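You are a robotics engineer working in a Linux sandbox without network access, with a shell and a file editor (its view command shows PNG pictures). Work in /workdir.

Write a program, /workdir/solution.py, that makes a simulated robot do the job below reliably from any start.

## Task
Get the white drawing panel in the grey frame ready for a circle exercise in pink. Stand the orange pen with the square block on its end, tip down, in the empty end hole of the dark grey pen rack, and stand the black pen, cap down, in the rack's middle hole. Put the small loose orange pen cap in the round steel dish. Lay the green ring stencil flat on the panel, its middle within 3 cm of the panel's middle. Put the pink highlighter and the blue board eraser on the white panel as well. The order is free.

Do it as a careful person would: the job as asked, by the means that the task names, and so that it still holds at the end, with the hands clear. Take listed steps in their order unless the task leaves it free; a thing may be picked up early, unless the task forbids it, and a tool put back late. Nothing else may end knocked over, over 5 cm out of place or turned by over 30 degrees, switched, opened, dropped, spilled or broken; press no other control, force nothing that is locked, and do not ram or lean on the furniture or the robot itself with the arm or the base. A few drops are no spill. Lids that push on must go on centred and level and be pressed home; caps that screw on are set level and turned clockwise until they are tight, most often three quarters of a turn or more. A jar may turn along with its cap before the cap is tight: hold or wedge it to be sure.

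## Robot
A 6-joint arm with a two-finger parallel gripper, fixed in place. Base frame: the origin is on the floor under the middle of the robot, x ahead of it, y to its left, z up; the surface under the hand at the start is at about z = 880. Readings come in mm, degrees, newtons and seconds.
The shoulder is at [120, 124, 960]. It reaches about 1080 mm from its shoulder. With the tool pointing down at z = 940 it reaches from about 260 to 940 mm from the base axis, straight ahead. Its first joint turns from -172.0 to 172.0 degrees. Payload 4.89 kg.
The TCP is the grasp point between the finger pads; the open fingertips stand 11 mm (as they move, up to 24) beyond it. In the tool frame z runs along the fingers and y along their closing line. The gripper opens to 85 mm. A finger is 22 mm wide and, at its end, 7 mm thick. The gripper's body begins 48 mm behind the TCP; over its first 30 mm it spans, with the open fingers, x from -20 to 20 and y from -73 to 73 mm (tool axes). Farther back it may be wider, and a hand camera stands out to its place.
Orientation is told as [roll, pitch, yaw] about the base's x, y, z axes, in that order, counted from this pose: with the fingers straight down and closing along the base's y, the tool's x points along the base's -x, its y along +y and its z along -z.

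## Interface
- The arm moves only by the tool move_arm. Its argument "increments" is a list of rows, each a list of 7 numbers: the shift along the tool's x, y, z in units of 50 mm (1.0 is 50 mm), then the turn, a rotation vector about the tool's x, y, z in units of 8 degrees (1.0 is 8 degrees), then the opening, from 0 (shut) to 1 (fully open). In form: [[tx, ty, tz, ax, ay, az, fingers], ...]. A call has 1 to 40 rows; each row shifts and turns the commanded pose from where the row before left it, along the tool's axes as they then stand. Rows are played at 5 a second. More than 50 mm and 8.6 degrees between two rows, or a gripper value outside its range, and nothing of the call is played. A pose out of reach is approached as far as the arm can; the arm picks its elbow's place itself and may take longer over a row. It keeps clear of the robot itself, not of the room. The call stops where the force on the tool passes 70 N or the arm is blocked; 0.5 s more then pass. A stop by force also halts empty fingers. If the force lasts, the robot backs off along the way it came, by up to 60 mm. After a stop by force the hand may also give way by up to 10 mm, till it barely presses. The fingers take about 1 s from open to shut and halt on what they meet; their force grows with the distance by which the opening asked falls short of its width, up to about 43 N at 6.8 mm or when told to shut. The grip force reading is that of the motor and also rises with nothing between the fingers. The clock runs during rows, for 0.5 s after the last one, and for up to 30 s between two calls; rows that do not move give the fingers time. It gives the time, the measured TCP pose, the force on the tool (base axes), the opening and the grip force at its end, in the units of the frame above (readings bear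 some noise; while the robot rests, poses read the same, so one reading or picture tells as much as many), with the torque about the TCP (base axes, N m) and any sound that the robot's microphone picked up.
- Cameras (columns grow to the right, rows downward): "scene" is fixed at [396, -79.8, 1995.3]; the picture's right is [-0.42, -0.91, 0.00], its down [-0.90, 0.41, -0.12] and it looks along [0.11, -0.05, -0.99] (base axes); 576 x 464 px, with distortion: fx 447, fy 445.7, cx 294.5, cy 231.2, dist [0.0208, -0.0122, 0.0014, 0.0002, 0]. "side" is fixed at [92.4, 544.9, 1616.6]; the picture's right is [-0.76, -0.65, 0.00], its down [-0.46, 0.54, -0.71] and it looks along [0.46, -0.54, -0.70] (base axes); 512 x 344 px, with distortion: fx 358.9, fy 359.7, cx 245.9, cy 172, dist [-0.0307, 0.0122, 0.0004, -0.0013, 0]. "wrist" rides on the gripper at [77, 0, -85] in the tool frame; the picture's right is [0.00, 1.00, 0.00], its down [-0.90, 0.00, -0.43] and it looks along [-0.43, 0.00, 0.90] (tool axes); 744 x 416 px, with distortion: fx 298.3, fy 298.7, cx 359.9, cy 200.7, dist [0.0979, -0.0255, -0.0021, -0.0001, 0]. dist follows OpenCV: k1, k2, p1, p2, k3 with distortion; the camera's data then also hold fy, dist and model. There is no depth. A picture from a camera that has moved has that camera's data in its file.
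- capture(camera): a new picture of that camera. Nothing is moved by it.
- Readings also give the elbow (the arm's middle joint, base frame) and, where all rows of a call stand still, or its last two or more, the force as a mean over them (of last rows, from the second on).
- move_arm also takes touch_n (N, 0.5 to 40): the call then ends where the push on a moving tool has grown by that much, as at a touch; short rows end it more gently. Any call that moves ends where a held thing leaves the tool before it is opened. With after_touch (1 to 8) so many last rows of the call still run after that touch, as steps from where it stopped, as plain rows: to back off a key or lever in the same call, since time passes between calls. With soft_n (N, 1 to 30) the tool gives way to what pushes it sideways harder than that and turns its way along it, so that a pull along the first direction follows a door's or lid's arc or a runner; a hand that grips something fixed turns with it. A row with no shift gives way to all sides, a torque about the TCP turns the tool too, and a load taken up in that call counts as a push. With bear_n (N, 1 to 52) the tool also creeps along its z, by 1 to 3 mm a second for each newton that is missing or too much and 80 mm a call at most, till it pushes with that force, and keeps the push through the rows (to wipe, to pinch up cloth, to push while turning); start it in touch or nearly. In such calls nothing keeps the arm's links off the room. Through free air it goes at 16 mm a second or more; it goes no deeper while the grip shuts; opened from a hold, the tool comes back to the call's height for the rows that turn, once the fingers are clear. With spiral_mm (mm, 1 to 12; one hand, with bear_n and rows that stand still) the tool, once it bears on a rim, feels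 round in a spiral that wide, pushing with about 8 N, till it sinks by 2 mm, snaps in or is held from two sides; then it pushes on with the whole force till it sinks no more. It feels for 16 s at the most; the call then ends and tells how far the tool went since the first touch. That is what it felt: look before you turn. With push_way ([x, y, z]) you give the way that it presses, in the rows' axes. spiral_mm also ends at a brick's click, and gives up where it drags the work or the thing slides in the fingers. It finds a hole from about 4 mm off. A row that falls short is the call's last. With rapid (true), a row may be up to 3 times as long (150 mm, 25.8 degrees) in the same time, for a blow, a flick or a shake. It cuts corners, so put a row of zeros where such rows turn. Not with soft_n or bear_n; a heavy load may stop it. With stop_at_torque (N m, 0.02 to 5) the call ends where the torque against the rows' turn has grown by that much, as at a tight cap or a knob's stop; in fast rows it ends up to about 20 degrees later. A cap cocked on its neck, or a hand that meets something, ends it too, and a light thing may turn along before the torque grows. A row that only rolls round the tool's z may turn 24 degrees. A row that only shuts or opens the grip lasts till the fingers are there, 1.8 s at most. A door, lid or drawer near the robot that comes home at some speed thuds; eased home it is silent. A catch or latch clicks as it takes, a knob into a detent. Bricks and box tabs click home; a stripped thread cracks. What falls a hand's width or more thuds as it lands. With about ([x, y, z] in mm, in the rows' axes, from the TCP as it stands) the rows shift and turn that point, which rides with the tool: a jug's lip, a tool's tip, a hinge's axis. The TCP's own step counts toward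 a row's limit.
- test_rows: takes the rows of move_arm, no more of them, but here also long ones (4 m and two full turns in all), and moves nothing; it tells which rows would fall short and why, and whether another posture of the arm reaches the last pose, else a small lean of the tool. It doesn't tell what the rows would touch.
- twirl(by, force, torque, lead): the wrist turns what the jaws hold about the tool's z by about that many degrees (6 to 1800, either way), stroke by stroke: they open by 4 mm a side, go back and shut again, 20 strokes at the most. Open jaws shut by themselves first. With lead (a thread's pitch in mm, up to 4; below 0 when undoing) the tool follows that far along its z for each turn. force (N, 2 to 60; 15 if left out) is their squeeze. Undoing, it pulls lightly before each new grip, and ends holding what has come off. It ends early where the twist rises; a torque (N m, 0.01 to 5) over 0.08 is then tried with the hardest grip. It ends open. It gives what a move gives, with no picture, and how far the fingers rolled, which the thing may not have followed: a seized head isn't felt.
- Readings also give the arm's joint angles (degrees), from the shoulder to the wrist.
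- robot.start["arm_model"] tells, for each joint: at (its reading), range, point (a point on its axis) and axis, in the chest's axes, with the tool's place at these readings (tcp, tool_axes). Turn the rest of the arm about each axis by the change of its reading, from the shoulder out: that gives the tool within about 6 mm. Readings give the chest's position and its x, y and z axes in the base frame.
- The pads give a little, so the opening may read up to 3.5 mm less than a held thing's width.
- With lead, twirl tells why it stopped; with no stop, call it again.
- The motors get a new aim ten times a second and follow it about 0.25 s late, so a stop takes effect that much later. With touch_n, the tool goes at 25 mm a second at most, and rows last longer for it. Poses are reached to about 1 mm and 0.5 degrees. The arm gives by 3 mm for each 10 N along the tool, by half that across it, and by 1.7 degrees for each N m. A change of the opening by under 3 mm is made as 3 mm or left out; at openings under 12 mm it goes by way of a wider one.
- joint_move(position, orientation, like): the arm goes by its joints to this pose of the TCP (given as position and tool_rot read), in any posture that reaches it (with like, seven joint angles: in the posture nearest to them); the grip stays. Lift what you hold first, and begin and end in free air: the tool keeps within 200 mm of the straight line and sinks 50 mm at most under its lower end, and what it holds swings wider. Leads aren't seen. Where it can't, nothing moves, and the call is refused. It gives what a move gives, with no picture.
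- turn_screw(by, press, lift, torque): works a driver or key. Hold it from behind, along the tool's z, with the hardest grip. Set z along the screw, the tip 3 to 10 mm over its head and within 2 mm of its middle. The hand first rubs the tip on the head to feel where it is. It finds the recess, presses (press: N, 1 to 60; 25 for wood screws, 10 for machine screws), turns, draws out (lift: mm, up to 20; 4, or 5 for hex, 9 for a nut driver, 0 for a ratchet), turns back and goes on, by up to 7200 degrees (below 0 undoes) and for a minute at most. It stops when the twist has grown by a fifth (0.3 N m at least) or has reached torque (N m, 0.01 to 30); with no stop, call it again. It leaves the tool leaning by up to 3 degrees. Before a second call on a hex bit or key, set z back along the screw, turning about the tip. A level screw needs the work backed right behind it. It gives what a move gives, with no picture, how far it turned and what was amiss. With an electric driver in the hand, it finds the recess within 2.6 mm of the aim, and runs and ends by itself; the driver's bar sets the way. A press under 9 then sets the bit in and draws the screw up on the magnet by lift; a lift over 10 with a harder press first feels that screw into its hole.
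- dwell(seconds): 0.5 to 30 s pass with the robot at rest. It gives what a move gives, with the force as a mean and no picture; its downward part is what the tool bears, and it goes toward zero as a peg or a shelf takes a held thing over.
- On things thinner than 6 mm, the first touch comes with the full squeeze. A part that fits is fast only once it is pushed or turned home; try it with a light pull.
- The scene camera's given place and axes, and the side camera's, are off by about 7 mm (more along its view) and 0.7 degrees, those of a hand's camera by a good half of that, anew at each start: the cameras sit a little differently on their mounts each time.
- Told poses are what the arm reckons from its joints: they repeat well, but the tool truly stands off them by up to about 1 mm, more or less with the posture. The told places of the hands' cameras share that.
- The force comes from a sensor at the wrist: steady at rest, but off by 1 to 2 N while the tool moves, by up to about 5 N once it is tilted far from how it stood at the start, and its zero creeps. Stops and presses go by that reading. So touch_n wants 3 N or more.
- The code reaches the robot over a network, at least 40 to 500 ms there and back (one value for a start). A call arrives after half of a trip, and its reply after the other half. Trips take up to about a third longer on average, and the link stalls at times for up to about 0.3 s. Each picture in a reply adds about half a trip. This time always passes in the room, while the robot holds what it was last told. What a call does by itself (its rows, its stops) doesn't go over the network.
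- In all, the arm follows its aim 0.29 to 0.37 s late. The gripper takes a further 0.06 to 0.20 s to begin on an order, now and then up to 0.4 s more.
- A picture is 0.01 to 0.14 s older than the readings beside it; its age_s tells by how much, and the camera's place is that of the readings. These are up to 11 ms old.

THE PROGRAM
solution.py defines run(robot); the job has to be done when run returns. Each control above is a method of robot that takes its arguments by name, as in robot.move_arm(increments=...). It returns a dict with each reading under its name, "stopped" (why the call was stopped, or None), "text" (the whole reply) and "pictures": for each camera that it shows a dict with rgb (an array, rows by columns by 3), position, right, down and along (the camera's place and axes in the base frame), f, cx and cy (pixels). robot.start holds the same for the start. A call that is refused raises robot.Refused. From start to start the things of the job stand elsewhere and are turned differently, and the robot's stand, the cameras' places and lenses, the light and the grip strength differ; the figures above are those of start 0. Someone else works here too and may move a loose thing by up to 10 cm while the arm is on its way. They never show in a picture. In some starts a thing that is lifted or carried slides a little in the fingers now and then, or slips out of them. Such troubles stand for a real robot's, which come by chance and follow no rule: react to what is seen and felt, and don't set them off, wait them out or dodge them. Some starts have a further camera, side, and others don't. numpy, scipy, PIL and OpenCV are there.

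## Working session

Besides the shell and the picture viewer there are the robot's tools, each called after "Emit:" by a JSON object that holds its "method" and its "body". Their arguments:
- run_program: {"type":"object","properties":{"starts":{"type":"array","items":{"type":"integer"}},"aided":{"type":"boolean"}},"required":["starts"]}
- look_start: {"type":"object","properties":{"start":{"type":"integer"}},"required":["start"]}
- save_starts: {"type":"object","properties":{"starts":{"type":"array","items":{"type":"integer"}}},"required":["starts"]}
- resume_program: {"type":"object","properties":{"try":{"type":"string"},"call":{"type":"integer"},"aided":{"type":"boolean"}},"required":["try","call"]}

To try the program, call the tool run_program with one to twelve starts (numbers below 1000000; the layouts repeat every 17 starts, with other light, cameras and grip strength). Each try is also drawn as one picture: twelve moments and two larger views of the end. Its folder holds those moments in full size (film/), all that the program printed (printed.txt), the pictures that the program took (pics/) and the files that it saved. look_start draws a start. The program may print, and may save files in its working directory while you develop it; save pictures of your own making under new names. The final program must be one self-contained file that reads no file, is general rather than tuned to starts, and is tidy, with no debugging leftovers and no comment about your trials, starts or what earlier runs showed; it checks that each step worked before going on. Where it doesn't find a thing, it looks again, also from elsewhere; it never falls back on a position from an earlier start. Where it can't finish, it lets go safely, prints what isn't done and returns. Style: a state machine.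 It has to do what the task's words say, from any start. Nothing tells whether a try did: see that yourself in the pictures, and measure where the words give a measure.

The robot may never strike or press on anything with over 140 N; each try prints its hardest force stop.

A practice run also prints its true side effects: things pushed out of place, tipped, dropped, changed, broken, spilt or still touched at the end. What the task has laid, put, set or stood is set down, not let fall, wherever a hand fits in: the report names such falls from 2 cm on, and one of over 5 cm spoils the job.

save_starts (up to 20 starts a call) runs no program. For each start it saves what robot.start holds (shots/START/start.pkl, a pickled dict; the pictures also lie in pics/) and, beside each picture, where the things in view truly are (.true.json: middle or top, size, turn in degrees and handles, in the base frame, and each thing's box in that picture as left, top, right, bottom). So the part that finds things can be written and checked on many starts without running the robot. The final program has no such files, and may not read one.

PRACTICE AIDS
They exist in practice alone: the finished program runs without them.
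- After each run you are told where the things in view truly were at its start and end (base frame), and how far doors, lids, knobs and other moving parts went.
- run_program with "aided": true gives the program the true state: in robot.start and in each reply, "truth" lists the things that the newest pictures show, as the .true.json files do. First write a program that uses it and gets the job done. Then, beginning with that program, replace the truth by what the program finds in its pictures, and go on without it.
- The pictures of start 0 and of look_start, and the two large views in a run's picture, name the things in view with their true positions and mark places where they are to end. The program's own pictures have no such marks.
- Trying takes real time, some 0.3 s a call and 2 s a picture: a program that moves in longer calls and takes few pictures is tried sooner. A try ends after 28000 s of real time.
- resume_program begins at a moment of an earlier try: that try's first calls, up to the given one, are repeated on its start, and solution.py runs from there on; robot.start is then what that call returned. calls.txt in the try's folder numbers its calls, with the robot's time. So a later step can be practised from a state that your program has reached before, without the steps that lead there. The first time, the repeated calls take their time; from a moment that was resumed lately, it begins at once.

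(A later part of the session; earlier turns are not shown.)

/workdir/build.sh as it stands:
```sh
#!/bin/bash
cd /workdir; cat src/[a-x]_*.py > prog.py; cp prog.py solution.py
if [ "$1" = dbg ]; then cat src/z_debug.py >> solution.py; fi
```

Emit:
{"method": "run_program", "body": {"starts": [0,8,11], "aided": true}}

```text
start 0: the program ran to its end; ended at 109 s after 36 calls; force stops 0; side effects: none; picture: runs/030_start0/film.png
truly, at the start (base frame, mm): pen middle [809.0, 167.0, 894.0], turned 107.0 degrees; pen rack first hole top [540.0, -166.0, 886.0], turned -90.0 degrees; worn pen middle [432.0, -22.0, 886.0], turned -90.0 degrees; pen cap middle [540.0, 69.0, 893.0], turned -90.0 degrees; steel parts dish middle [440.0, 237.0, 901.0], turned -44.0 degrees; circle stencil middle [397.0, -478.0, 881.0], turned 43.0 degrees; white drawing panel top [798.0, 74.0, 885.0], turned -90.0 degrees; highlighter middle [857.0, -358.0, 888.0], turned 56.0 degrees; board eraser middle [674.0, -170.0, 894.0], turned 165.0 degrees; pen middle [540.0, -208.0, 961.0], turned -86.0 degrees; pen middle [540.0, -292.0, 961.0], turned -88.0 degrees; pen rack middle [540.0, -250.0, 914.0], turned -90.0 degrees; pen middle [540.0, -334.0, 961.0], turned -93.0 degrees; pen cap middle [369.0, -23.0, 885.0], turned -90.0 degrees; white drawing panel middle [798.0, 67.0, 884.0], turned -90.0 degrees; drawing frame middle [800.0, 75.0, 883.0], turned -90.0 degrees
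truly, at the end (base frame, mm): pen middle [809.0, 167.0, 894.0], turned 107.0 degrees; pen rack first hole top [540.0, -166.0, 886.0], turned -90.0 degrees; worn pen middle [432.0, -22.0, 886.0], turned -90.0 degrees; pen cap middle [540.0, 69.0, 893.0], turned -90.0 degrees; steel parts dish middle [440.0, 237.0, 901.0], turned -44.0 degrees; circle stencil middle [397.0, -478.0, 881.0], turned 43.0 degrees; white drawing panel top [798.0, 74.0, 885.0], turned -90.0 degrees; highlighter middle [797.0, -17.0, 893.0], turned 2.0 degrees; board eraser middle [674.0, -170.0, 894.0], turned 165.0 degrees; pen middle [540.0, -208.0, 961.0], turned -86.0 degrees; pen cap middle [369.0, -23.0, 885.0], turned -90.0 degrees; pen middle [540.0, -292.0, 961.0], turned -88.0 degrees; pen rack middle [540.0, -250.0, 914.0], turned -90.0 degrees; pen middle [540.0, -334.0, 961.0], turned -93.0 degrees; white drawing panel middle [798.0, 67.0, 884.0], turned -90.0 degrees; drawing frame middle [800.0, 75.0, 883.0], turned -90.0 degrees
truly, parts that move: wavy front clamp lever turns from 0 (shut) to 90 (open) degrees: -0 at the start, -0 to -0 on the way, -0 at the end; main switch turns from 0 (shut) to 90 (open) degrees: 90 at the start, 90 to 90 on the way, 90 at the end; light knob turns from 0 (shut) to 90 (open) degrees: 90 at the start, 90 to 90 on the way, 90 at the end; wavy rear clamp lever turns from 0 (shut) to 90 (open) degrees: -0 at the start, -0 to -0 on the way, -0 at the end; spiral front clamp lever turns from 0 (shut) to 90 (open) degrees: -0 at the start, -0 to -0 on the way, -0 at the end; wand switch slides from 0 (shut) to 8 (open) mm: 0 at the start, 0 to 0 on the way, 0 at the end

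start 8: the program ran to its end; ended at 110 s after 36 calls; force stops 0; side effects: none; picture: runs/030_start8/film.png
truly, at the start (base frame, mm): pen middle [809.0, 167.0, 894.0], turned 107.0 degrees; worn pen middle [432.0, -22.0, 886.0], turned -90.0 degrees; pen cap middle [540.0, 69.0, 893.0], turned -90.0 degrees; steel parts dish middle [553.0, 389.0, 901.0], turned -90.0 degrees; circle stencil middle [518.0, -616.0, 881.0], turned -172.0 degrees; white drawing panel top [798.0, 74.0, 885.0], turned -90.0 degrees; highlighter middle [710.0, -127.0, 888.0], turned 24.0 degrees; board eraser middle [961.0, -337.0, 894.0], turned -22.0 degrees; pen middle [540.0, -334.0, 961.0], turned -93.0 degrees; pen middle [540.0, -292.0, 961.0], turned -88.0 degrees; pen middle [540.0, -208.0, 961.0], turned -86.0 degrees; pen rack middle [540.0, -250.0, 914.0], turned -90.0 degrees; pen cap middle [369.0, -23.0, 885.0], turned -90.0 degrees
truly, at the end (base frame, mm): pen middle [809.0, 167.0, 894.0], turned 107.0 degrees; pen rack first hole top [540.0, -166.0, 886.0], turned -90.0 degrees; worn pen middle [432.0, -22.0, 886.0], turned -90.0 degrees; pen cap middle [540.0, 69.0, 893.0], turned -90.0 degrees; steel parts dish middle [553.0, 389.0, 901.0], turned -90.0 degrees; circle stencil middle [518.0, -616.0, 881.0], turned -172.0 degrees; white drawing panel top [798.0, 75.0, 885.0], turned -90.0 degrees; highlighter middle [790.0, -16.0, 893.0], turned 0.0 degrees; board eraser middle [961.0, -337.0, 894.0], turned -22.0 degrees; pen middle [540.0, -208.0, 961.0], turned -86.0 degrees; pen cap middle [369.0, -23.0, 885.0], turned -90.0 degrees; pen middle [540.0, -292.0, 961.0], turned -88.0 degrees; pen rack middle [540.0, -250.0,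 914.0], turned -90.0 degrees; pen middle [540.0, -334.0, 961.0], turned -93.0 degrees; white drawing panel middle [798.0, 68.0, 884.0], turned -90.0 degrees; drawing frame middle [800.0, 75.0, 883.0], turned -90.0 degrees
truly, parts that move: wavy front clamp lever turns from 0 (shut) to 90 (open) degrees: -0 at the start, -0 to -0 on the way, -0 at the end; wavy rear clamp lever turns from 0 (shut) to 90 (open) degrees: -0 at the start, -0 to -0 on the way, -0 at the end; spiral front clamp lever turns from 0 (shut) to 90 (open) degrees: -0 at the start, -0 to -0 on the way, -0 at the end

start 11: the program ran to its end; ended at 108 s after 36 calls; force stops 0; side effects: none; picture: runs/030_start11/film.png
truly, at the start (base frame, mm): pen middle [809.0, 217.0, 894.0], turned 107.0 degrees; pen rack first hole top [540.0, -116.0, 886.0], turned -90.0 degrees; worn pen middle [432.0, 28.0, 886.0], turned -90.0 degrees; pen rack third hole top [540.0, -200.0, 886.0], turned -90.0 degrees; pen cap middle [540.0, 119.0, 893.0], turned -90.0 degrees; steel parts dish middle [500.0, 366.0, 901.0], turned -57.0 degrees; circle stencil middle [477.0, -601.0, 881.0], turned -70.0 degrees; white drawing panel top [798.0, 124.0, 885.0], turned -90.0 degrees; highlighter middle [700.0, -247.0, 888.0], turned -149.0 degrees; board eraser middle [917.0, -334.0, 894.0], turned 107.0 degrees; pen cap middle [369.0, 27.0, 885.0], turned -90.0 degrees; wavy front clamp lever middle [691.0, 315.0, 894.0], turned to -0.0 degrees (shut 0.0, open 90.0); wavy contour stand middle [719.0, 346.0, 1019.0], turned -135.0 degrees; pen middle [540.0, -158.0, 961.0], turned -86.0 degrees
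truly, at the end (base frame, mm): pen middle [809.0, 217.0, 894.0], turned 107.0 degrees; pen rack first hole top [540.0, -116.0, 886.0], turned -90.0 degrees; worn pen middle [432.0, 28.0, 886.0], turned -90.0 degrees; pen rack third hole top [540.0, -200.0, 886.0], turned -90.0 degrees; pen cap middle [540.0, 119.0, 893.0], turned -90.0 degrees; steel parts dish middle [500.0, 366.0, 901.0], turned -57.0 degrees; circle stencil middle [477.0, -601.0, 881.0], turned -70.0 degrees; white drawing panel top [798.0, 124.0, 885.0], turned -90.0 degrees; highlighter middle [789.0, 31.0, 893.0], turned 0.0 degrees; board eraser middle [917.0, -334.0, 894.0], turned 107.0 degrees; pen middle [540.0, -158.0, 961.0], turned -86.0 degrees; pen middle [540.0, -242.0, 961.0], turned -88.0 degrees; pen rack middle [540.0, -200.0, 914.0], turned -90.0 degrees; pen cap middle [369.0, 27.0, 885.0], turned -90.0 degrees; pen middle [540.0, -284.0, 961.0], turned -93.0 degrees; white drawing panel middle [798.0, 117.0, 884.0], turned -90.0 degrees
truly, parts that move: wavy front clamp lever turns from 0 (shut) to 90 (open) degrees: -0 at the start, -0 to -0 on the way, -0 at the end; wavy rear clamp lever turns from 0 (shut) to 90 (open) degrees: -0 at the start, -0 to -0 on the way, -0 at the end; spiral front clamp lever turns from 0 (shut) to 90 (open) degrees: -0 at the start, -0 to -0 on the way, -0 at the end
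```

```bash
cd /workdir; export OMP_NUM_THREADS=1 OPENBLAS_NUM_THREADS=1; ./build.sh; awk 'length>120{print FILENAME": "FNR}' solution.py; grep -n "open(\|truth\|pickle\|import " solution.py; diff sol_027.py solution.py; (timeout 400 python t_new.py 5 10 0,45 > o1.txt 2>&1 & timeout 400 python mock.py solution 7 6 0.02 > o2.txt 2>&1; wait); grep calls o1.txt; cat o2.txt
```

```text
11:import heapq
12:import itertools
13:from collections import Counter
14:from dataclasses import dataclass, replace
15:from enum import Enum, auto
16:from functools import cached_property
18:import cv2
19:import numpy as np
20:from scipy.ndimage import map_coordinates
21:from scipy.optimize import least_squares, minimize
22:from scipy.spatial.transform import Rotation
1030a1031,1032
> # The highlighter is slim enough to swing into line between pads that shut on it askew.
> ASKEW = Handling(64.0, (0, 20, -20), (1.5,), turns=(30, -30, 45, -45, 150, -150, 135, -135), rolls=(0,))
1120c1122,1124
<         held = tool.inverse() @ Pose(pose.at, turn(heading, roll) @ pose.axes)
---
>         into_line = turn(Z, 0 if is_round else wrap(2 * (yaw - pose.yaw)) / 2)
>         squeezed = Pose(centre, turn(heading, roll) @ into_line) @ pose.shifted(-centre)
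>         held = tool.inverse() @ squeezed
1255c1259,1260
<         if name == "ring" and (stubborn or not plan or plan[0].bite < 0.5):
---
>         doubtful = stubborn or not plan or plan[0].bite < 0.5
>         if doubtful and name == "ring":
1256a1262,1263
>         if doubtful and name == "highlighter":
>             return self.direct(name, sighting, ASKEW, tool, goals) or plan
1272c1279
< MOST_TRIES, MOST_SETBACKS_IN_A_ROW = 16, 5
---
> MOST_TRIES, MOST_SETBACKS_IN_A_ROW = 24, 5
0 11 calls 157 setbacks 0 unplaced [] said 0  o=85 z=1190 26s
1 2 calls 172 setbacks 0 unplaced [] said 0  o=85 z=1190 30s
2 13 calls 160 setbacks 0 unplaced [] said 0  o=85 z=1190 27s
3 16 calls 157 setbacks 0 unplaced [] said 0  o=85 z=1190 24s
4 12 calls 158 setbacks 0 unplaced [] said 0  o=85 z=1190 23s
5 8 calls 159 setbacks 0 unplaced [] said 0  o=85 z=1190 31s
6 0 calls 191 setbacks 0 unplaced [] said 0  o=85 z=1190 32s
7 5 calls 170 setbacks 0 unplaced [] said 0  o=85 z=1190 28s
8 8 calls 159 setbacks 0 unplaced [] said 0  o=85 z=1190 23s
9 15 calls 158 setbacks 0 unplaced [] said 0  o=85 z=1190 23s
0 16 calls 166 setbacks 1 unplaced [] said 0  o=85 z=1190 26s
1 14 calls 198 setbacks 2 unplaced [] said 0  o=85 z=1190 30s
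2 4 calls 172 setbacks 1 unplaced [] said 0  o=85 z=1190 26s
3 12 calls 163 setbacks 2 unplaced [] said 0  o=85 z=1190 24s
4 9 calls 158 setbacks 1 unplaced [] said 0  o=85 z=1190 29s
5 9 calls 286 setbacks 4 unplaced [] said 0  o=85 z=1190 54s
```

Emit:
{"method": "run_program", "body": {"starts": [3400,3401,3402,3403,3404,3405,3406,3407,3409]}}

```text
start 3400: the program ran to its end; ended at 526 s after 194 calls; force stops 0; side effects: none; picture: runs/031_start3400/film.png
truly, at the start (base frame, mm): pen middle [809.0, 167.0, 894.0], turned 107.0 degrees; pen rack first hole top [540.0, -166.0, 886.0], turned -90.0 degrees; worn pen middle [432.0, -22.0, 886.0], turned -90.0 degrees; pen rack third hole top [540.0, -250.0, 886.0], turned -90.0 degrees; pen cap middle [540.0, 69.0, 893.0], turned -90.0 degrees; steel parts dish middle [440.0, 237.0, 901.0], turned -44.0 degrees; circle stencil middle [397.0, -478.0, 881.0], turned 43.0 degrees; white drawing panel top [798.0, 74.0, 885.0], turned -90.0 degrees; highlighter middle [857.0, -358.0, 888.0], turned 56.0 degrees; board eraser middle [674.0, -170.0, 894.0], turned 165.0 degrees; pen middle [540.0, -334.0, 961.0], turned -93.0 degrees; pen middle [540.0, -292.0, 961.0], turned -88.0 degrees; pen middle [540.0, -208.0, 961.0], turned -86.0 degrees; pen rack middle [540.0, -250.0, 914.0], turned -90.0 degrees; light knob middle [355.0, -320.0, 785.0], turned to 90.0 degrees (shut 0.0, open 90.0); main switch middle [356.0, -220.0, 785.0], turned to 90.0 degrees (shut 0.0, open 90.0)
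truly, at the end (base frame, mm): pen middle [537.0, -167.0, 954.0], turned 90.0 degrees; pen rack first hole top [540.0, -166.0, 886.0], turned -90.0 degrees; worn pen middle [539.0, -250.0, 961.0], turned -71.0 degrees; pen rack third hole top [540.0, -250.0, 886.0], turned -90.0 degrees; pen cap middle [436.0, 233.0, 907.0], turned -89.0 degrees; steel parts dish middle [440.0, 237.0, 901.0], turned -44.0 degrees; circle stencil middle [797.0, 75.0, 886.0], turned 110.0 degrees; white drawing panel top [798.0, 74.0, 885.0], turned -90.0 degrees; highlighter middle [793.0, -16.0, 893.0], turned 0.0 degrees; board eraser middle [798.0, 164.0, 899.0], turned -180.0 degrees; pen middle [540.0, -208.0, 961.0], turned -86.0 degrees; pen middle [540.0, -292.0, 961.0], turned -88.0 degrees; pen rack middle [540.0, -250.0, 914.0], turned -90.0 degrees; pen middle [540.0, -334.0, 961.0], turned -93.0 degrees; white drawing panel middle [798.0, 68.0, 884.0], turned -90.0 degrees; drawing frame middle [800.0, 75.0, 883.0], turned -90.0 degrees
truly, parts that move: light knob turns from 0 (shut) to 90 (open) degrees: 90 at the start, 90 to 90 on the way, 90 at the end; main switch turns from 0 (shut) to 90 (open) degrees: 90 at the start, 90 to 90 on the way, 90 at the end; wavy front clamp lever turns from 0 (shut) to 90 (open) degrees: -0 at the start, -0 to -0 on the way, -0 at the end; wavy rear clamp lever turns from 0 (shut) to 90 (open) degrees: -0 at the start, -0 to -0 on the way, -0 at the end; spiral front clamp lever turns from 0 (shut) to 90 (open) degrees: -0 at the start, -0 to -0 on the way, -0 at the end; spiral rear clamp lever turns from 0 (shut) to 90 (open) degrees: -0 at the start, -0 to -0 on the way, -0 at the end; wand switch slides from 0 (shut) to 8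 (open) mm: 0 at the start, 0 to 0 on the way, 0 at the end; reset button slides from 0 (shut) to 4 (open) mm: -0 at the start, -0 to -0 on the way, -0 at the end
ring, carry: stopped in row 8: the held thing left the tool; the commanded pose is now the measured one
done: put the orange pen cap in the dish
done: stand the black pen in the rack's middle hole
done: stand the orange pen in the rack's end hole
done: put the eraser on the panel
done: put the highlighter on the panel
done: lay the ring stencil in the middle of the panel

start 3401: the program ran to its end; ended at 430 s after 160 calls; force stops 0; side effects: none; picture: runs/031_start3401/film.png
truly, at the start (base frame, mm): pen middle [809.0, 117.0, 894.0], turned 107.0 degrees; pen rack first hole top [540.0, -216.0, 886.0], turned -90.0 degrees; worn pen middle [432.0, -72.0, 886.0], turned -90.0 degrees; pen cap middle [540.0, 19.0, 893.0], turned -90.0 degrees; steel parts dish middle [555.0, 199.0, 901.0], turned -93.0 degrees; circle stencil middle [504.0, -662.0, 881.0], turned -152.0 degrees; white drawing panel top [798.0, 24.0, 885.0], turned -90.0 degrees; highlighter middle [736.0, -252.0, 888.0], turned -63.0 degrees; board eraser middle [936.0, -243.0, 894.0], turned -41.0 degrees; pen middle [540.0, -258.0, 961.0], turned -86.0 degrees; pen middle [540.0, -342.0, 961.0], turned -88.0 degrees; pen middle [540.0, -384.0, 961.0], turned -93.0 degrees; pen rack middle [540.0, -300.0, 914.0], turned -90.0 degrees; pen cap middle [369.0, -73.0, 885.0], turned -90.0 degrees
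truly, at the end (base frame, mm): pen middle [539.0, -219.0, 954.0], turned 89.0 degrees; pen rack first hole top [540.0, -216.0, 886.0], turned -90.0 degrees; worn pen middle [541.0, -299.0, 961.0], turned -70.0 degrees; pen cap middle [558.0, 200.0, 907.0], turned -76.0 degrees; steel parts dish middle [555.0, 199.0, 901.0], turned -93.0 degrees; circle stencil middle [799.0, 24.0, 886.0], turned -93.0 degrees; white drawing panel top [798.0, 24.0, 885.0], turned -90.0 degrees; highlighter middle [794.0, -67.0, 893.0], turned 0.0 degrees; board eraser middle [800.0, 113.0, 899.0], turned 0.0 degrees; pen middle [540.0, -258.0, 961.0], turned -86.0 degrees; wavy front clamp lever middle [691.0, 215.0, 894.0], turned to -0.0 degrees (shut 0.0, open 90.0); white drawing panel middle [798.0, 18.0, 884.0], turned -90.0 degrees; wavy contour stand middle [719.0, 246.0, 1019.0], turned -135.0 degrees; drawing frame middle [800.0, 25.0, 883.0], turned -90.0 degrees; pen middle [540.0, -342.0, 961.0], turned -88.0 degrees; pen rack middle [540.0, -300.0, 914.0], turned -90.0 degrees
truly, parts that move: wavy front clamp lever turns from 0 (shut) to 90 (open) degrees: -0 at the start, -0 to -0 on the way, -0 at the end; wavy rear clamp lever turns from 0 (shut) to 90 (open) degrees: -0 at the start, -0 to -0 on the way, -0 at the end; spiral front clamp lever turns from 0 (shut) to 90 (open) degrees: -0 at the start, -0 to -0 on the way, -0 at the end; pen drawer slides from 0 (shut) to 400 (open) mm: 0 at the start, 0 to 0 on the way, 0 at the end; spiral rear clamp lever turns from 0 (shut) to 90 (open) degrees: -0 at the start, -0 to -0 on the way, -0 at the end; main switch turns from 0 (shut) to 90 (open) degrees: 90 at the start, 90 to 90 on the way, 90 at the end; light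 knob turns from 0 (shut) to 90 (open) degrees: 90 at the start, 90 to 90 on the way, 90 at the end; wand switch slides from 0 (shut) to 8 (open) mm: 0 at the start, 0 to 0 on the way, 0 at the end
done: put the orange pen cap in the dish
done: stand the black pen in the rack's middle hole
done: stand the orange pen in the rack's end hole
done: put the eraser on the panel
done: put the highlighter on the panel
done: lay the ring stencil in the middle of the panel

start 3402: the program ran to its end; ended at 497 s after 171 calls; force stops 0; side effects: none; picture: runs/031_start3402/film.png
truly, at the start (base frame, mm): pen middle [859.0, 167.0, 894.0], turned 107.0 degrees; pen rack first hole top [590.0, -166.0, 886.0], turned -90.0 degrees; worn pen middle [482.0, -22.0, 886.0], turned -90.0 degrees; pen rack third hole top [590.0, -250.0, 886.0], turned -90.0 degrees; pen cap middle [590.0, 69.0, 893.0], turned -90.0 degrees; steel parts dish middle [491.0, 251.0, 901.0], turned 4.0 degrees; circle stencil middle [544.0, -630.0, 881.0], turned 70.0 degrees; white drawing panel top [848.0, 74.0, 885.0], turned -90.0 degrees; highlighter middle [859.0, -160.0, 888.0], turned 14.0 degrees; board eraser middle [875.0, -318.0, 894.0], turned -29.0 degrees; pen middle [590.0, -208.0, 961.0], turned -86.0 degrees; pen cap middle [419.0, -23.0, 885.0], turned -90.0 degrees; pen middle [590.0, -292.0, 961.0], turned -88.0 degrees; pen rack middle [590.0, -250.0, 914.0], turned -90.0 degrees; pen middle [590.0, -334.0, 961.0], turned -93.0 degrees; white drawing panel middle [848.0, 68.0, 884.0], turned -90.0 degrees
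truly, at the end (base frame, mm): pen middle [587.0, -165.0, 954.0], turned 89.0 degrees; pen rack first hole top [590.0, -166.0, 886.0], turned -90.0 degrees; worn pen middle [592.0, -249.0, 961.0], turned -70.0 degrees; pen cap middle [488.0, 249.0, 907.0], turned -60.0 degrees; steel parts dish middle [491.0, 251.0, 901.0], turned 4.0 degrees; circle stencil middle [850.0, 74.0, 886.0], turned 130.0 degrees; white drawing panel top [848.0, 75.0, 885.0], turned -90.0 degrees; highlighter middle [845.0, -17.0, 893.0], turned 0.0 degrees; board eraser middle [850.0, 163.0, 899.0], turned 0.0 degrees; pen middle [590.0, -208.0, 961.0], turned -86.0 degrees; pen middle [590.0, -292.0, 961.0], turned -88.0 degrees; pen rack middle [590.0, -250.0, 914.0], turned -90.0 degrees; pen cap middle [592.0, -250.0, 899.0], turned -70.0 degrees; pen middle [590.0, -334.0, 961.0], turned -93.0 degrees; white drawing panel middle [848.0, 68.0, 884.0], turned -90.0 degrees; drawing frame middle [850.0, 75.0, 883.0], turned -90.0 degrees
truly, parts that move: wavy front clamp lever turns from 0 (shut) to 90 (open) degrees: -0 at the start, -0 to -0 on the way, -0 at the end; wavy rear clamp lever turns from 0 (shut) to 90 (open) degrees: -0 at the start, -0 to -0 on the way, -0 at the end; spiral front clamp lever turns from 0 (shut) to 90 (open) degrees: -0 at the start, -0 to -0 on the way, -0 at the end; main switch turns from 0 (shut) to 90 (open) degrees: 90 at the start, 90 to 90 on the way, 90 at the end; spiral rear clamp lever turns from 0 (shut) to 90 (open) degrees: -0 at the start, -0 to -0 on the way, -0 at the end; wand switch slides from 0 (shut) to 8 (open) mm: 0 at the start, 0 to 0 on the way, 0 at the end; emergency stop slides from 0 (shut) to 8 (open) mm: 0 at the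 start, 0 to 0 on the way, 0 at the end
eraser, grasp: it is not in the fingers
done: put the orange pen cap in the dish
done: stand the black pen in the rack's middle hole
done: stand the orange pen in the rack's end hole
done: put the eraser on the panel
done: put the highlighter on the panel
done: lay the ring stencil in the middle of the panel

start 3403: the program ran to its end; ended at 443 s after 158 calls; force stops 0; side effects: none; picture: runs/031_start3403/film.png
truly, at the start (base frame, mm): pen middle [759.0, 167.0, 894.0], turned 107.0 degrees; pen rack first hole top [490.0, -166.0, 886.0], turned -90.0 degrees; worn pen middle [382.0, -22.0, 886.0], turned -90.0 degrees; pen rack third hole top [490.0, -250.0, 886.0], turned -90.0 degrees; pen cap middle [490.0, 69.0, 893.0], turned -90.0 degrees; steel parts dish middle [465.0, 423.0, 901.0], turned -31.0 degrees; circle stencil middle [395.0, -512.0, 881.0], turned -57.0 degrees; white drawing panel top [748.0, 74.0, 885.0], turned -90.0 degrees; highlighter middle [660.0, -239.0, 888.0], turned 177.0 degrees; board eraser middle [822.0, -196.0, 894.0], turned -47.0 degrees; pen middle [490.0, -334.0, 961.0], turned -93.0 degrees; pen middle [490.0, -292.0, 961.0], turned -88.0 degrees; pen middle [490.0, -208.0, 961.0], turned -86.0 degrees; pen rack middle [490.0, -250.0, 914.0], turned -90.0 degrees; ruler middle [622.0, -578.0, 882.0], turned -88.0 degrees
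truly, at the end (base frame, mm): pen middle [494.0, -165.0, 954.0], turned 93.0 degrees; pen rack first hole top [490.0, -166.0, 886.0], turned -90.0 degrees; worn pen middle [488.0, -250.0, 961.0], turned -70.0 degrees; pen rack third hole top [490.0, -250.0, 886.0], turned -90.0 degrees; pen cap middle [465.0, 422.0, 907.0], turned -75.0 degrees; steel parts dish middle [465.0, 423.0, 901.0], turned -31.0 degrees; circle stencil middle [749.0, 72.0, 886.0], turned 6.0 degrees; white drawing panel top [748.0, 74.0, 885.0], turned -90.0 degrees; highlighter middle [752.0, -18.0, 893.0], turned 179.0 degrees; board eraser middle [749.0, 162.0, 899.0], turned -1.0 degrees; pen middle [490.0, -208.0, 961.0], turned -86.0 degrees; pen middle [490.0, -292.0, 961.0], turned -88.0 degrees; pen rack middle [490.0, -250.0, 914.0], turned -90.0 degrees; white drawing panel middle [748.0, 67.0, 884.0], turned -90.0 degrees; drawing frame middle [750.0, 75.0, 883.0], turned -90.0 degrees; pen cap middle [488.0, -250.0, 899.0], turned -70.0 degrees
truly, parts that move: wavy front clamp lever turns from 0 (shut) to 90 (open) degrees: -0 at the start, -0 to -0 on the way, -0 at the end; wavy rear clamp lever turns from 0 (shut) to 90 (open) degrees: -0 at the start, -0 to -0 on the way, -0 at the end; spiral front clamp lever turns from 0 (shut) to 90 (open) degrees: -0 at the start, -0 to -0 on the way, -0 at the end; spiral rear clamp lever turns from 0 (shut) to 90 (open) degrees: -0 at the start, -0 to -0 on the way, -0 at the end; main switch turns from 0 (shut) to 90 (open) degrees: 90 at the start, 90 to 90 on the way, 90 at the end; emergency stop slides from 0 (shut) to 8 (open) mm: 0 at the start, 0 to 0 on the way, 0 at the end
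done: put the orange pen cap in the dish
done: stand the black pen in the rack's middle hole
done: stand the orange pen in the rack's end hole
done: put the eraser on the panel
done: put the highlighter on the panel
done: lay the ring stencil in the middle of the panel

start 3404: the program ran to its end; ended at 538 s after 186 calls; force stops 0; side effects: none; picture: runs/031_start3404/film.png
truly, at the start (base frame, mm): pen middle [809.0, 167.0, 894.0], turned 107.0 degrees; pen rack first hole top [540.0, -166.0, 886.0], turned -90.0 degrees; worn pen middle [432.0, -22.0, 886.0], turned -90.0 degrees; pen rack third hole top [540.0, -250.0, 886.0], turned -90.0 degrees; pen cap middle [540.0, 69.0, 893.0], turned -90.0 degrees; steel parts dish middle [517.0, 317.0, 901.0], turned -115.0 degrees; circle stencil middle [491.0, -573.0, 881.0], turned -55.0 degrees; white drawing panel top [798.0, 74.0, 885.0], turned -90.0 degrees; highlighter middle [813.0, -209.0, 888.0], turned -32.0 degrees; board eraser middle [770.0, -321.0, 894.0], turned -67.0 degrees; pen middle [540.0, -292.0, 961.0], turned -88.0 degrees; pen middle [540.0, -334.0, 961.0], turned -93.0 degrees; pen middle [540.0, -208.0, 961.0], turned -86.0 degrees; pen rack middle [540.0, -250.0, 914.0], turned -90.0 degrees; pen cap middle [369.0, -23.0, 885.0], turned -90.0 degrees; light knob middle [355.0, -320.0, 785.0], turned to 90.0 degrees (shut 0.0, open 90.0)
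truly, at the end (base frame, mm): pen middle [543.0, -165.0, 954.0], turned 93.0 degrees; pen rack first hole top [540.0, -166.0, 886.0], turned -90.0 degrees; worn pen middle [539.0, -250.0, 961.0], turned -69.0 degrees; pen rack third hole top [540.0, -250.0, 886.0], turned -90.0 degrees; pen cap middle [513.0, 314.0, 907.0], turned -105.0 degrees; steel parts dish middle [517.0, 317.0, 901.0], turned -115.0 degrees; circle stencil middle [799.0, 75.0, 886.0], turned -20.0 degrees; white drawing panel top [798.0, 74.0, 885.0], turned -90.0 degrees; highlighter middle [797.0, -16.0, 893.0], turned 0.0 degrees; board eraser middle [802.0, 165.0, 899.0], turned 0.0 degrees; pen middle [540.0, -208.0, 961.0], turned -86.0 degrees; pen middle [540.0, -292.0, 961.0], turned -88.0 degrees; pen rack middle [540.0, -250.0, 914.0], turned -90.0 degrees; pen cap middle [539.0, -251.0, 899.0], turned -69.0 degrees; pen middle [540.0, -334.0, 961.0], turned -93.0 degrees; white drawing panel middle [798.0, 67.0, 884.0], turned -90.0 degrees
truly, parts that move: light knob turns from 0 (shut) to 90 (open) degrees: 90 at the start, 90 to 90 on the way, 90 at the end; wavy front clamp lever turns from 0 (shut) to 90 (open) degrees: -0 at the start, -0 to -0 on the way, -0 at the end; main switch turns from 0 (shut) to 90 (open) degrees: 90 at the start, 90 to 90 on the way, 90 at the end; wavy rear clamp lever turns from 0 (shut) to 90 (open) degrees: -0 at the start, -0 to -0 on the way, -0 at the end; spiral front clamp lever turns from 0 (shut) to 90 (open) degrees: -0 at the start, -0 to -0 on the way, -0 at the end; pen drawer slides from 0 (shut) to 400 (open) mm: 0 at the start, 0 to 0 on the way, 0 at the end; spiral rear clamp lever turns from 0 (shut) to 90 (open) degrees: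 -0 at the start, -0 to -0 on the way, -0 at the end; wand switch slides from 0 (shut) to 8 (open) mm: 0 at the start, 0 to 0 on the way, 0 at the end
eraser, grasp: it is not in the fingers
ring, carry: stopped in row 19: the held thing left the tool; the commanded pose is now the measured one
done: put the orange pen cap in the dish
done: stand the black pen in the rack's middle hole
done: stand the orange pen in the rack's end hole
done: put the eraser on the panel
done: put the highlighter on the panel
done: lay the ring stencil in the middle of the panel

start 3405: the program ran to its end; ended at 492 s after 159 calls; force stops 0; side effects: none; picture: runs/031_start3405/film.png
truly, at the start (base frame, mm): pen middle [809.0, 167.0, 894.0], turned 107.0 degrees; pen rack first hole top [540.0, -166.0, 886.0], turned -90.0 degrees; worn pen middle [432.0, -22.0, 886.0], turned -90.0 degrees; pen cap middle [540.0, 69.0, 893.0], turned -90.0 degrees; steel parts dish middle [500.0, 346.0, 901.0], turned -168.0 degrees; circle stencil middle [403.0, -646.0, 881.0], turned 20.0 degrees; white drawing panel top [798.0, 74.0, 885.0], turned -90.0 degrees; highlighter middle [685.0, -227.0, 888.0], turned -135.0 degrees; board eraser middle [899.0, -292.0, 894.0], turned 165.0 degrees; pen middle [540.0, -334.0, 961.0], turned -93.0 degrees; pen middle [540.0, -292.0, 961.0], turned -88.0 degrees; pen middle [540.0, -208.0, 961.0], turned -86.0 degrees; pen rack middle [540.0, -250.0, 914.0], turned -90.0 degrees; light knob middle [355.0, -320.0, 785.0], turned to 90.0 degrees (shut 0.0, open 90.0)
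truly, at the end (base frame, mm): pen middle [543.0, -167.0, 954.0], turned 90.0 degrees; pen rack first hole top [540.0, -166.0, 886.0], turned -90.0 degrees; worn pen middle [538.0, -251.0, 961.0], turned -65.0 degrees; pen cap middle [500.0, 344.0, 907.0], turned -89.0 degrees; steel parts dish middle [500.0, 346.0, 901.0], turned -168.0 degrees; circle stencil middle [801.0, 74.0, 886.0], turned 81.0 degrees; white drawing panel top [798.0, 74.0, 885.0], turned -90.0 degrees; highlighter middle [806.0, -16.0, 893.0], turned 180.0 degrees; board eraser middle [800.0, 164.0, 899.0], turned -180.0 degrees; pen middle [540.0, -208.0, 961.0], turned -86.0 degrees; pen middle [540.0, -292.0, 961.0], turned -88.0 degrees; pen rack middle [540.0, -250.0, 914.0], turned -90.0 degrees; pen cap middle [538.0, -252.0, 899.0], turned -65.0 degrees; pen middle [540.0, -334.0, 961.0], turned -93.0 degrees; white drawing panel middle [798.0, 67.0, 884.0], turned -90.0 degrees; drawing frame middle [800.0, 75.0, 883.0], turned -90.0 degrees
truly, parts that move: light knob turns from 0 (shut) to 90 (open) degrees: 90 at the start, 90 to 90 on the way, 90 at the end; wavy front clamp lever turns from 0 (shut) to 90 (open) degrees: -0 at the start, -0 to -0 on the way, -0 at the end; wavy rear clamp lever turns from 0 (shut) to 90 (open) degrees: -0 at the start, -0 to -0 on the way, -0 at the end; spiral front clamp lever turns from 0 (shut) to 90 (open) degrees: -0 at the start, -0 to -0 on the way, -0 at the end; spiral rear clamp lever turns from 0 (shut) to 90 (open) degrees: -0 at the start, -0 to -0 on the way, -0 at the end; main switch turns from 0 (shut) to 90 (open) degrees: 90 at the start, 90 to 90 on the way, 90 at the end; emergency stop slides from 0 (shut) to 8 (open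) mm: 0 at the start, 0 to 0 on the way, 0 at the end; wand switch slides from 0 (shut) to 8 (open) mm: 0 at the start, 0 to 0 on the way, 0 at the end
done: put the orange pen cap in the dish
done: stand the black pen in the rack's middle hole
done: stand the orange pen in the rack's end hole
done: put the eraser on the panel
done: put the highlighter on the panel
done: lay the ring stencil in the middle of the panel

start 3406: the program ran to its end; ended at 457 s after 180 calls; force stops 0; side effects: none; picture: runs/031_start3406/film.png
truly, at the start (base frame, mm): pen middle [690.0, -525.0, 894.0], turned 62.0 degrees; pen rack first hole top [265.0, -570.0, 886.0], turned -135.0 degrees; worn pen middle [290.0, -391.0, 886.0], turned -135.0 degrees; pen rack third hole top [205.0, -629.0, 886.0], turned -135.0 degrees; pen cap middle [431.0, -403.0, 893.0], turned -135.0 degrees; steel parts dish middle [680.0, -193.0, 901.0], turned 44.0 degrees; circle stencil middle [57.0, -756.0, 881.0], turned 44.0 degrees; white drawing panel top [617.0, -583.0, 885.0], turned -135.0 degrees; highlighter middle [423.0, -802.0, 888.0], turned 170.0 degrees; board eraser middle [235.0, -799.0, 894.0], turned -7.0 degrees; pen middle [235.0, -600.0, 961.0], turned -131.0 degrees; pen cap middle [245.0, -348.0, 885.0], turned -135.0 degrees; pen middle [175.0, -659.0, 961.0], turned -133.0 degrees; pen rack middle [205.0, -629.0, 914.0], turned -135.0 degrees; pen middle [146.0, -689.0, 961.0], turned -138.0 degrees
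truly, at the end (base frame, mm): pen middle [261.0, -570.0, 954.0], turned 46.0 degrees; pen rack first hole top [265.0, -570.0, 886.0], turned -135.0 degrees; worn pen middle [205.0, -628.0, 961.0], turned -132.0 degrees; pen rack third hole top [205.0, -629.0, 886.0], turned -135.0 degrees; pen cap middle [675.0, -193.0, 907.0], turned -104.0 degrees; steel parts dish middle [680.0, -193.0, 901.0], turned 44.0 degrees; circle stencil middle [618.0, -583.0, 886.0], turned 104.0 degrees; white drawing panel top [617.0, -583.0, 885.0], turned -135.0 degrees; highlighter middle [678.0, -530.0, 893.0], turned 135.0 degrees; board eraser middle [562.0, -640.0, 899.0], turned -45.0 degrees
truly, parts that move: wavy front clamp lever turns from 0 (shut) to 90 (open) degrees: -0 at the start, -0 to -0 on the way, -0 at the end; main switch turns from 0 (shut) to 90 (open) degrees: 90 at the start, 90 to 90 on the way, 90 at the end; wavy rear clamp lever turns from 0 (shut) to 90 (open) degrees: -0 at the start, -0 to -0 on the way, -0 at the end; spiral front clamp lever turns from 0 (shut) to 90 (open) degrees: -0 at the start, -0 to -0 on the way, -0 at the end; spiral rear clamp lever turns from 0 (shut) to 90 (open) degrees: -0 at the start, -0 to -0 on the way, -0 at the end; pen drawer slides from 0 (shut) to 400 (open) mm: 0 at the start, 0 to 0 on the way, 0 at the end; light knob turns from 0 (shut) to 90 (open) degrees: 90 at the start, 90 to 90 on the way, 90 at the end
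done: put the orange pen cap in the dish
done: stand the black pen in the rack's middle hole
done: stand the orange pen in the rack's end hole
done: put the eraser on the panel
done: put the highlighter on the panel
done: lay the ring stencil in the middle of the panel

start 3407: the program ran to its end; ended at 500 s after 160 calls; force stops 0; side effects: none; picture: runs/031_start3407/film.png
truly, at the start (base frame, mm): pen middle [655.0, -419.0, 894.0], turned 62.0 degrees; worn pen middle [254.0, -285.0, 886.0], turned -135.0 degrees; pen rack third hole top [170.0, -523.0, 886.0], turned -135.0 degrees; pen cap middle [396.0, -297.0, 893.0], turned -135.0 degrees; steel parts dish middle [358.0, -167.0, 901.0], turned -118.0 degrees; circle stencil middle [28.0, -608.0, 881.0], turned -136.0 degrees; white drawing panel top [581.0, -476.0, 885.0], turned -135.0 degrees; highlighter middle [304.0, -790.0, 888.0], turned -155.0 degrees; board eraser middle [273.0, -607.0, 894.0], turned 23.0 degrees; wavy contour stand middle [682.0, -263.0, 1019.0], turned -180.0 degrees; wavy front clamp lever middle [641.0, -265.0, 894.0], turned to -0.0 degrees (shut 0.0, open 90.0); spiral contour stand middle [788.0, -299.0, 1029.0], turned -180.0 degrees; wavy rear clamp lever middle [711.0, -265.0, 894.0], turned to -0.0 degrees (shut 0.0, open 90.0); spiral front clamp lever middle [747.0, -300.0, 894.0], turned to -0.0 degrees (shut 0.0, open 90.0); drawing frame middle [583.0, -477.0, 883.0], turned -135.0 degrees; white drawing panel middle [577.0, -481.0, 884.0], turned -135.0 degrees
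truly, at the end (base frame, mm): pen middle [230.0, -461.0, 954.0], turned 15.0 degrees; worn pen middle [170.0, -522.0, 961.0], turned 66.0 degrees; pen rack third hole top [170.0, -523.0, 886.0], turned -135.0 degrees; pen cap middle [359.0, -168.0, 907.0], turned -120.0 degrees; steel parts dish middle [358.0, -167.0, 901.0], turned -118.0 degrees; circle stencil middle [583.0, -479.0, 886.0], turned -76.0 degrees; white drawing panel top [582.0, -476.0, 885.0], turned -135.0 degrees; highlighter middle [516.0, -539.0, 893.0], turned -45.0 degrees; board eraser middle [640.0, -423.0, 899.0], turned 135.0 degrees; wavy contour stand middle [682.0, -263.0, 1019.0], turned -180.0 degrees; wavy front clamp lever middle [641.0, -265.0, 894.0], turned to -0.0 degrees (shut 0.0, open 90.0); wavy rear clamp lever middle [711.0, -265.0, 894.0], turned to -0.0 degrees (shut 0.0, open 90.0); spiral contour stand middle [788.0, -299.0, 1029.0], turned -180.0 degrees
truly, parts that move: wavy front clamp lever turns from 0 (shut) to 90 (open) degrees: -0 at the start, -0 to -0 on the way, -0 at the end; wavy rear clamp lever turns from 0 (shut) to 90 (open) degrees: -0 at the start, -0 to -0 on the way, -0 at the end; spiral front clamp lever turns from 0 (shut) to 90 (open) degrees: -0 at the start, -0 to -0 on the way, -0 at the end; pen drawer slides from 0 (shut) to 400 (open) mm: 0 at the start, 0 to 0 on the way, 0 at the end; main switch turns from 0 (shut) to 90 (open) degrees: 90 at the start, 90 to 90 on the way, 90 at the end; spiral rear clamp lever turns from 0 (shut) to 90 (open) degrees: -0 at the start, -0 to -0 on the way, -0 at the end; wand switch slides from 0 (shut) to 8 (open) mm: 0 at the start, 0 to 0 on the way, 0 at the end
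done: put the orange pen cap in the dish
done: stand the black pen in the rack's middle hole
done: stand the orange pen in the rack's end hole
done: put the eraser on the panel
done: put the highlighter on the panel
done: lay the ring stencil in the middle of the panel

start 3409: the program ran to its end; ended at 482 s after 160 calls; force stops 0; side effects: none; picture: runs/031_start3409/film.png
truly, at the start (base frame, mm): pen middle [726.0, -490.0, 894.0], turned 62.0 degrees; pen rack first hole top [300.0, -535.0, 886.0], turned -135.0 degrees; worn pen middle [325.0, -356.0, 886.0], turned -135.0 degrees; pen rack third hole top [241.0, -594.0, 886.0], turned -135.0 degrees; pen cap middle [466.0, -368.0, 893.0], turned -135.0 degrees; steel parts dish middle [635.0, -147.0, 901.0], turned 40.0 degrees; circle stencil middle [85.0, -682.0, 881.0], turned -2.0 degrees; white drawing panel top [652.0, -547.0, 885.0], turned -135.0 degrees; highlighter middle [308.0, -821.0, 888.0], turned 149.0 degrees; board eraser middle [511.0, -787.0, 894.0], turned -130.0 degrees; pen middle [181.0, -653.0, 961.0], turned -138.0 degrees; pen middle [211.0, -624.0, 961.0], turned -133.0 degrees; pen middle [270.0, -564.0, 961.0], turned -131.0 degrees; pen rack middle [241.0, -594.0, 914.0], turned -135.0 degrees; light knob middle [60.0, -512.0, 785.0], turned to 90.0 degrees (shut 0.0, open 90.0); main switch middle [131.0, -442.0, 785.0], turned to 90.0 degrees (shut 0.0, open 90.0)
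truly, at the end (base frame, mm): pen middle [299.0, -531.0, 954.0], turned 45.0 degrees; pen rack first hole top [300.0, -535.0, 886.0], turned -135.0 degrees; worn pen middle [242.0, -595.0, 961.0], turned -132.0 degrees; pen cap middle [629.0, -145.0, 907.0], turned -104.0 degrees; steel parts dish middle [635.0, -147.0, 901.0], turned 40.0 degrees; circle stencil middle [654.0, -548.0, 886.0], turned 53.0 degrees; white drawing panel top [652.0, -547.0, 885.0], turned -135.0 degrees; highlighter middle [593.0, -614.0, 893.0], turned 135.0 degrees; board eraser middle [712.0, -493.0, 899.0], turned -45.0 degrees
truly, parts that move: light knob turns from 0 (shut) to 90 (open) degrees: 90 at the start, 90 to 90 on the way, 90 at the end; main switch turns from 0 (shut) to 90 (open) degrees: 90 at the start, 90 to 90 on the way, 90 at the end; wavy front clamp lever turns from 0 (shut) to 90 (open) degrees: -0 at the start, -0 to -0 on the way, -0 at the end; wavy rear clamp lever turns from 0 (shut) to 90 (open) degrees: -0 at the start, -0 to -0 on the way, -0 at the end; spiral front clamp lever turns from 0 (shut) to 90 (open) degrees: -0 at the start, -0 to -0 on the way, -0 at the end; pen drawer slides from 0 (shut) to 400 (open) mm: 0 at the start, 0 to 0 on the way, 0 at the end; spiral rear clamp lever turns from 0 (shut) to 90 (open) degrees: -0 at the start, -0 to -0 on the way, -0 at the end; wand switch slides from 0 (shut) to 8 (open) mm: 0 at the start, 0 to 0 on the way, 0 at the end
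done: put the orange pen cap in the dish
done: stand the black pen in the rack's middle hole
done: stand the orange pen in the rack's end hole
done: put the eraser on the panel
done: put the highlighter on the panel
done: lay the ring stencil in the middle of the panel
```

```bash
cd /workdir && wc -l solution.py && md5sum solution.py && ls -d 0*_* | tail -5
```

```text
1646 solution.py
e6f1c8e1158c1a99e514a37ffe0bbf54  solution.pyls: cannot access '0*_*': No such file or directory
```

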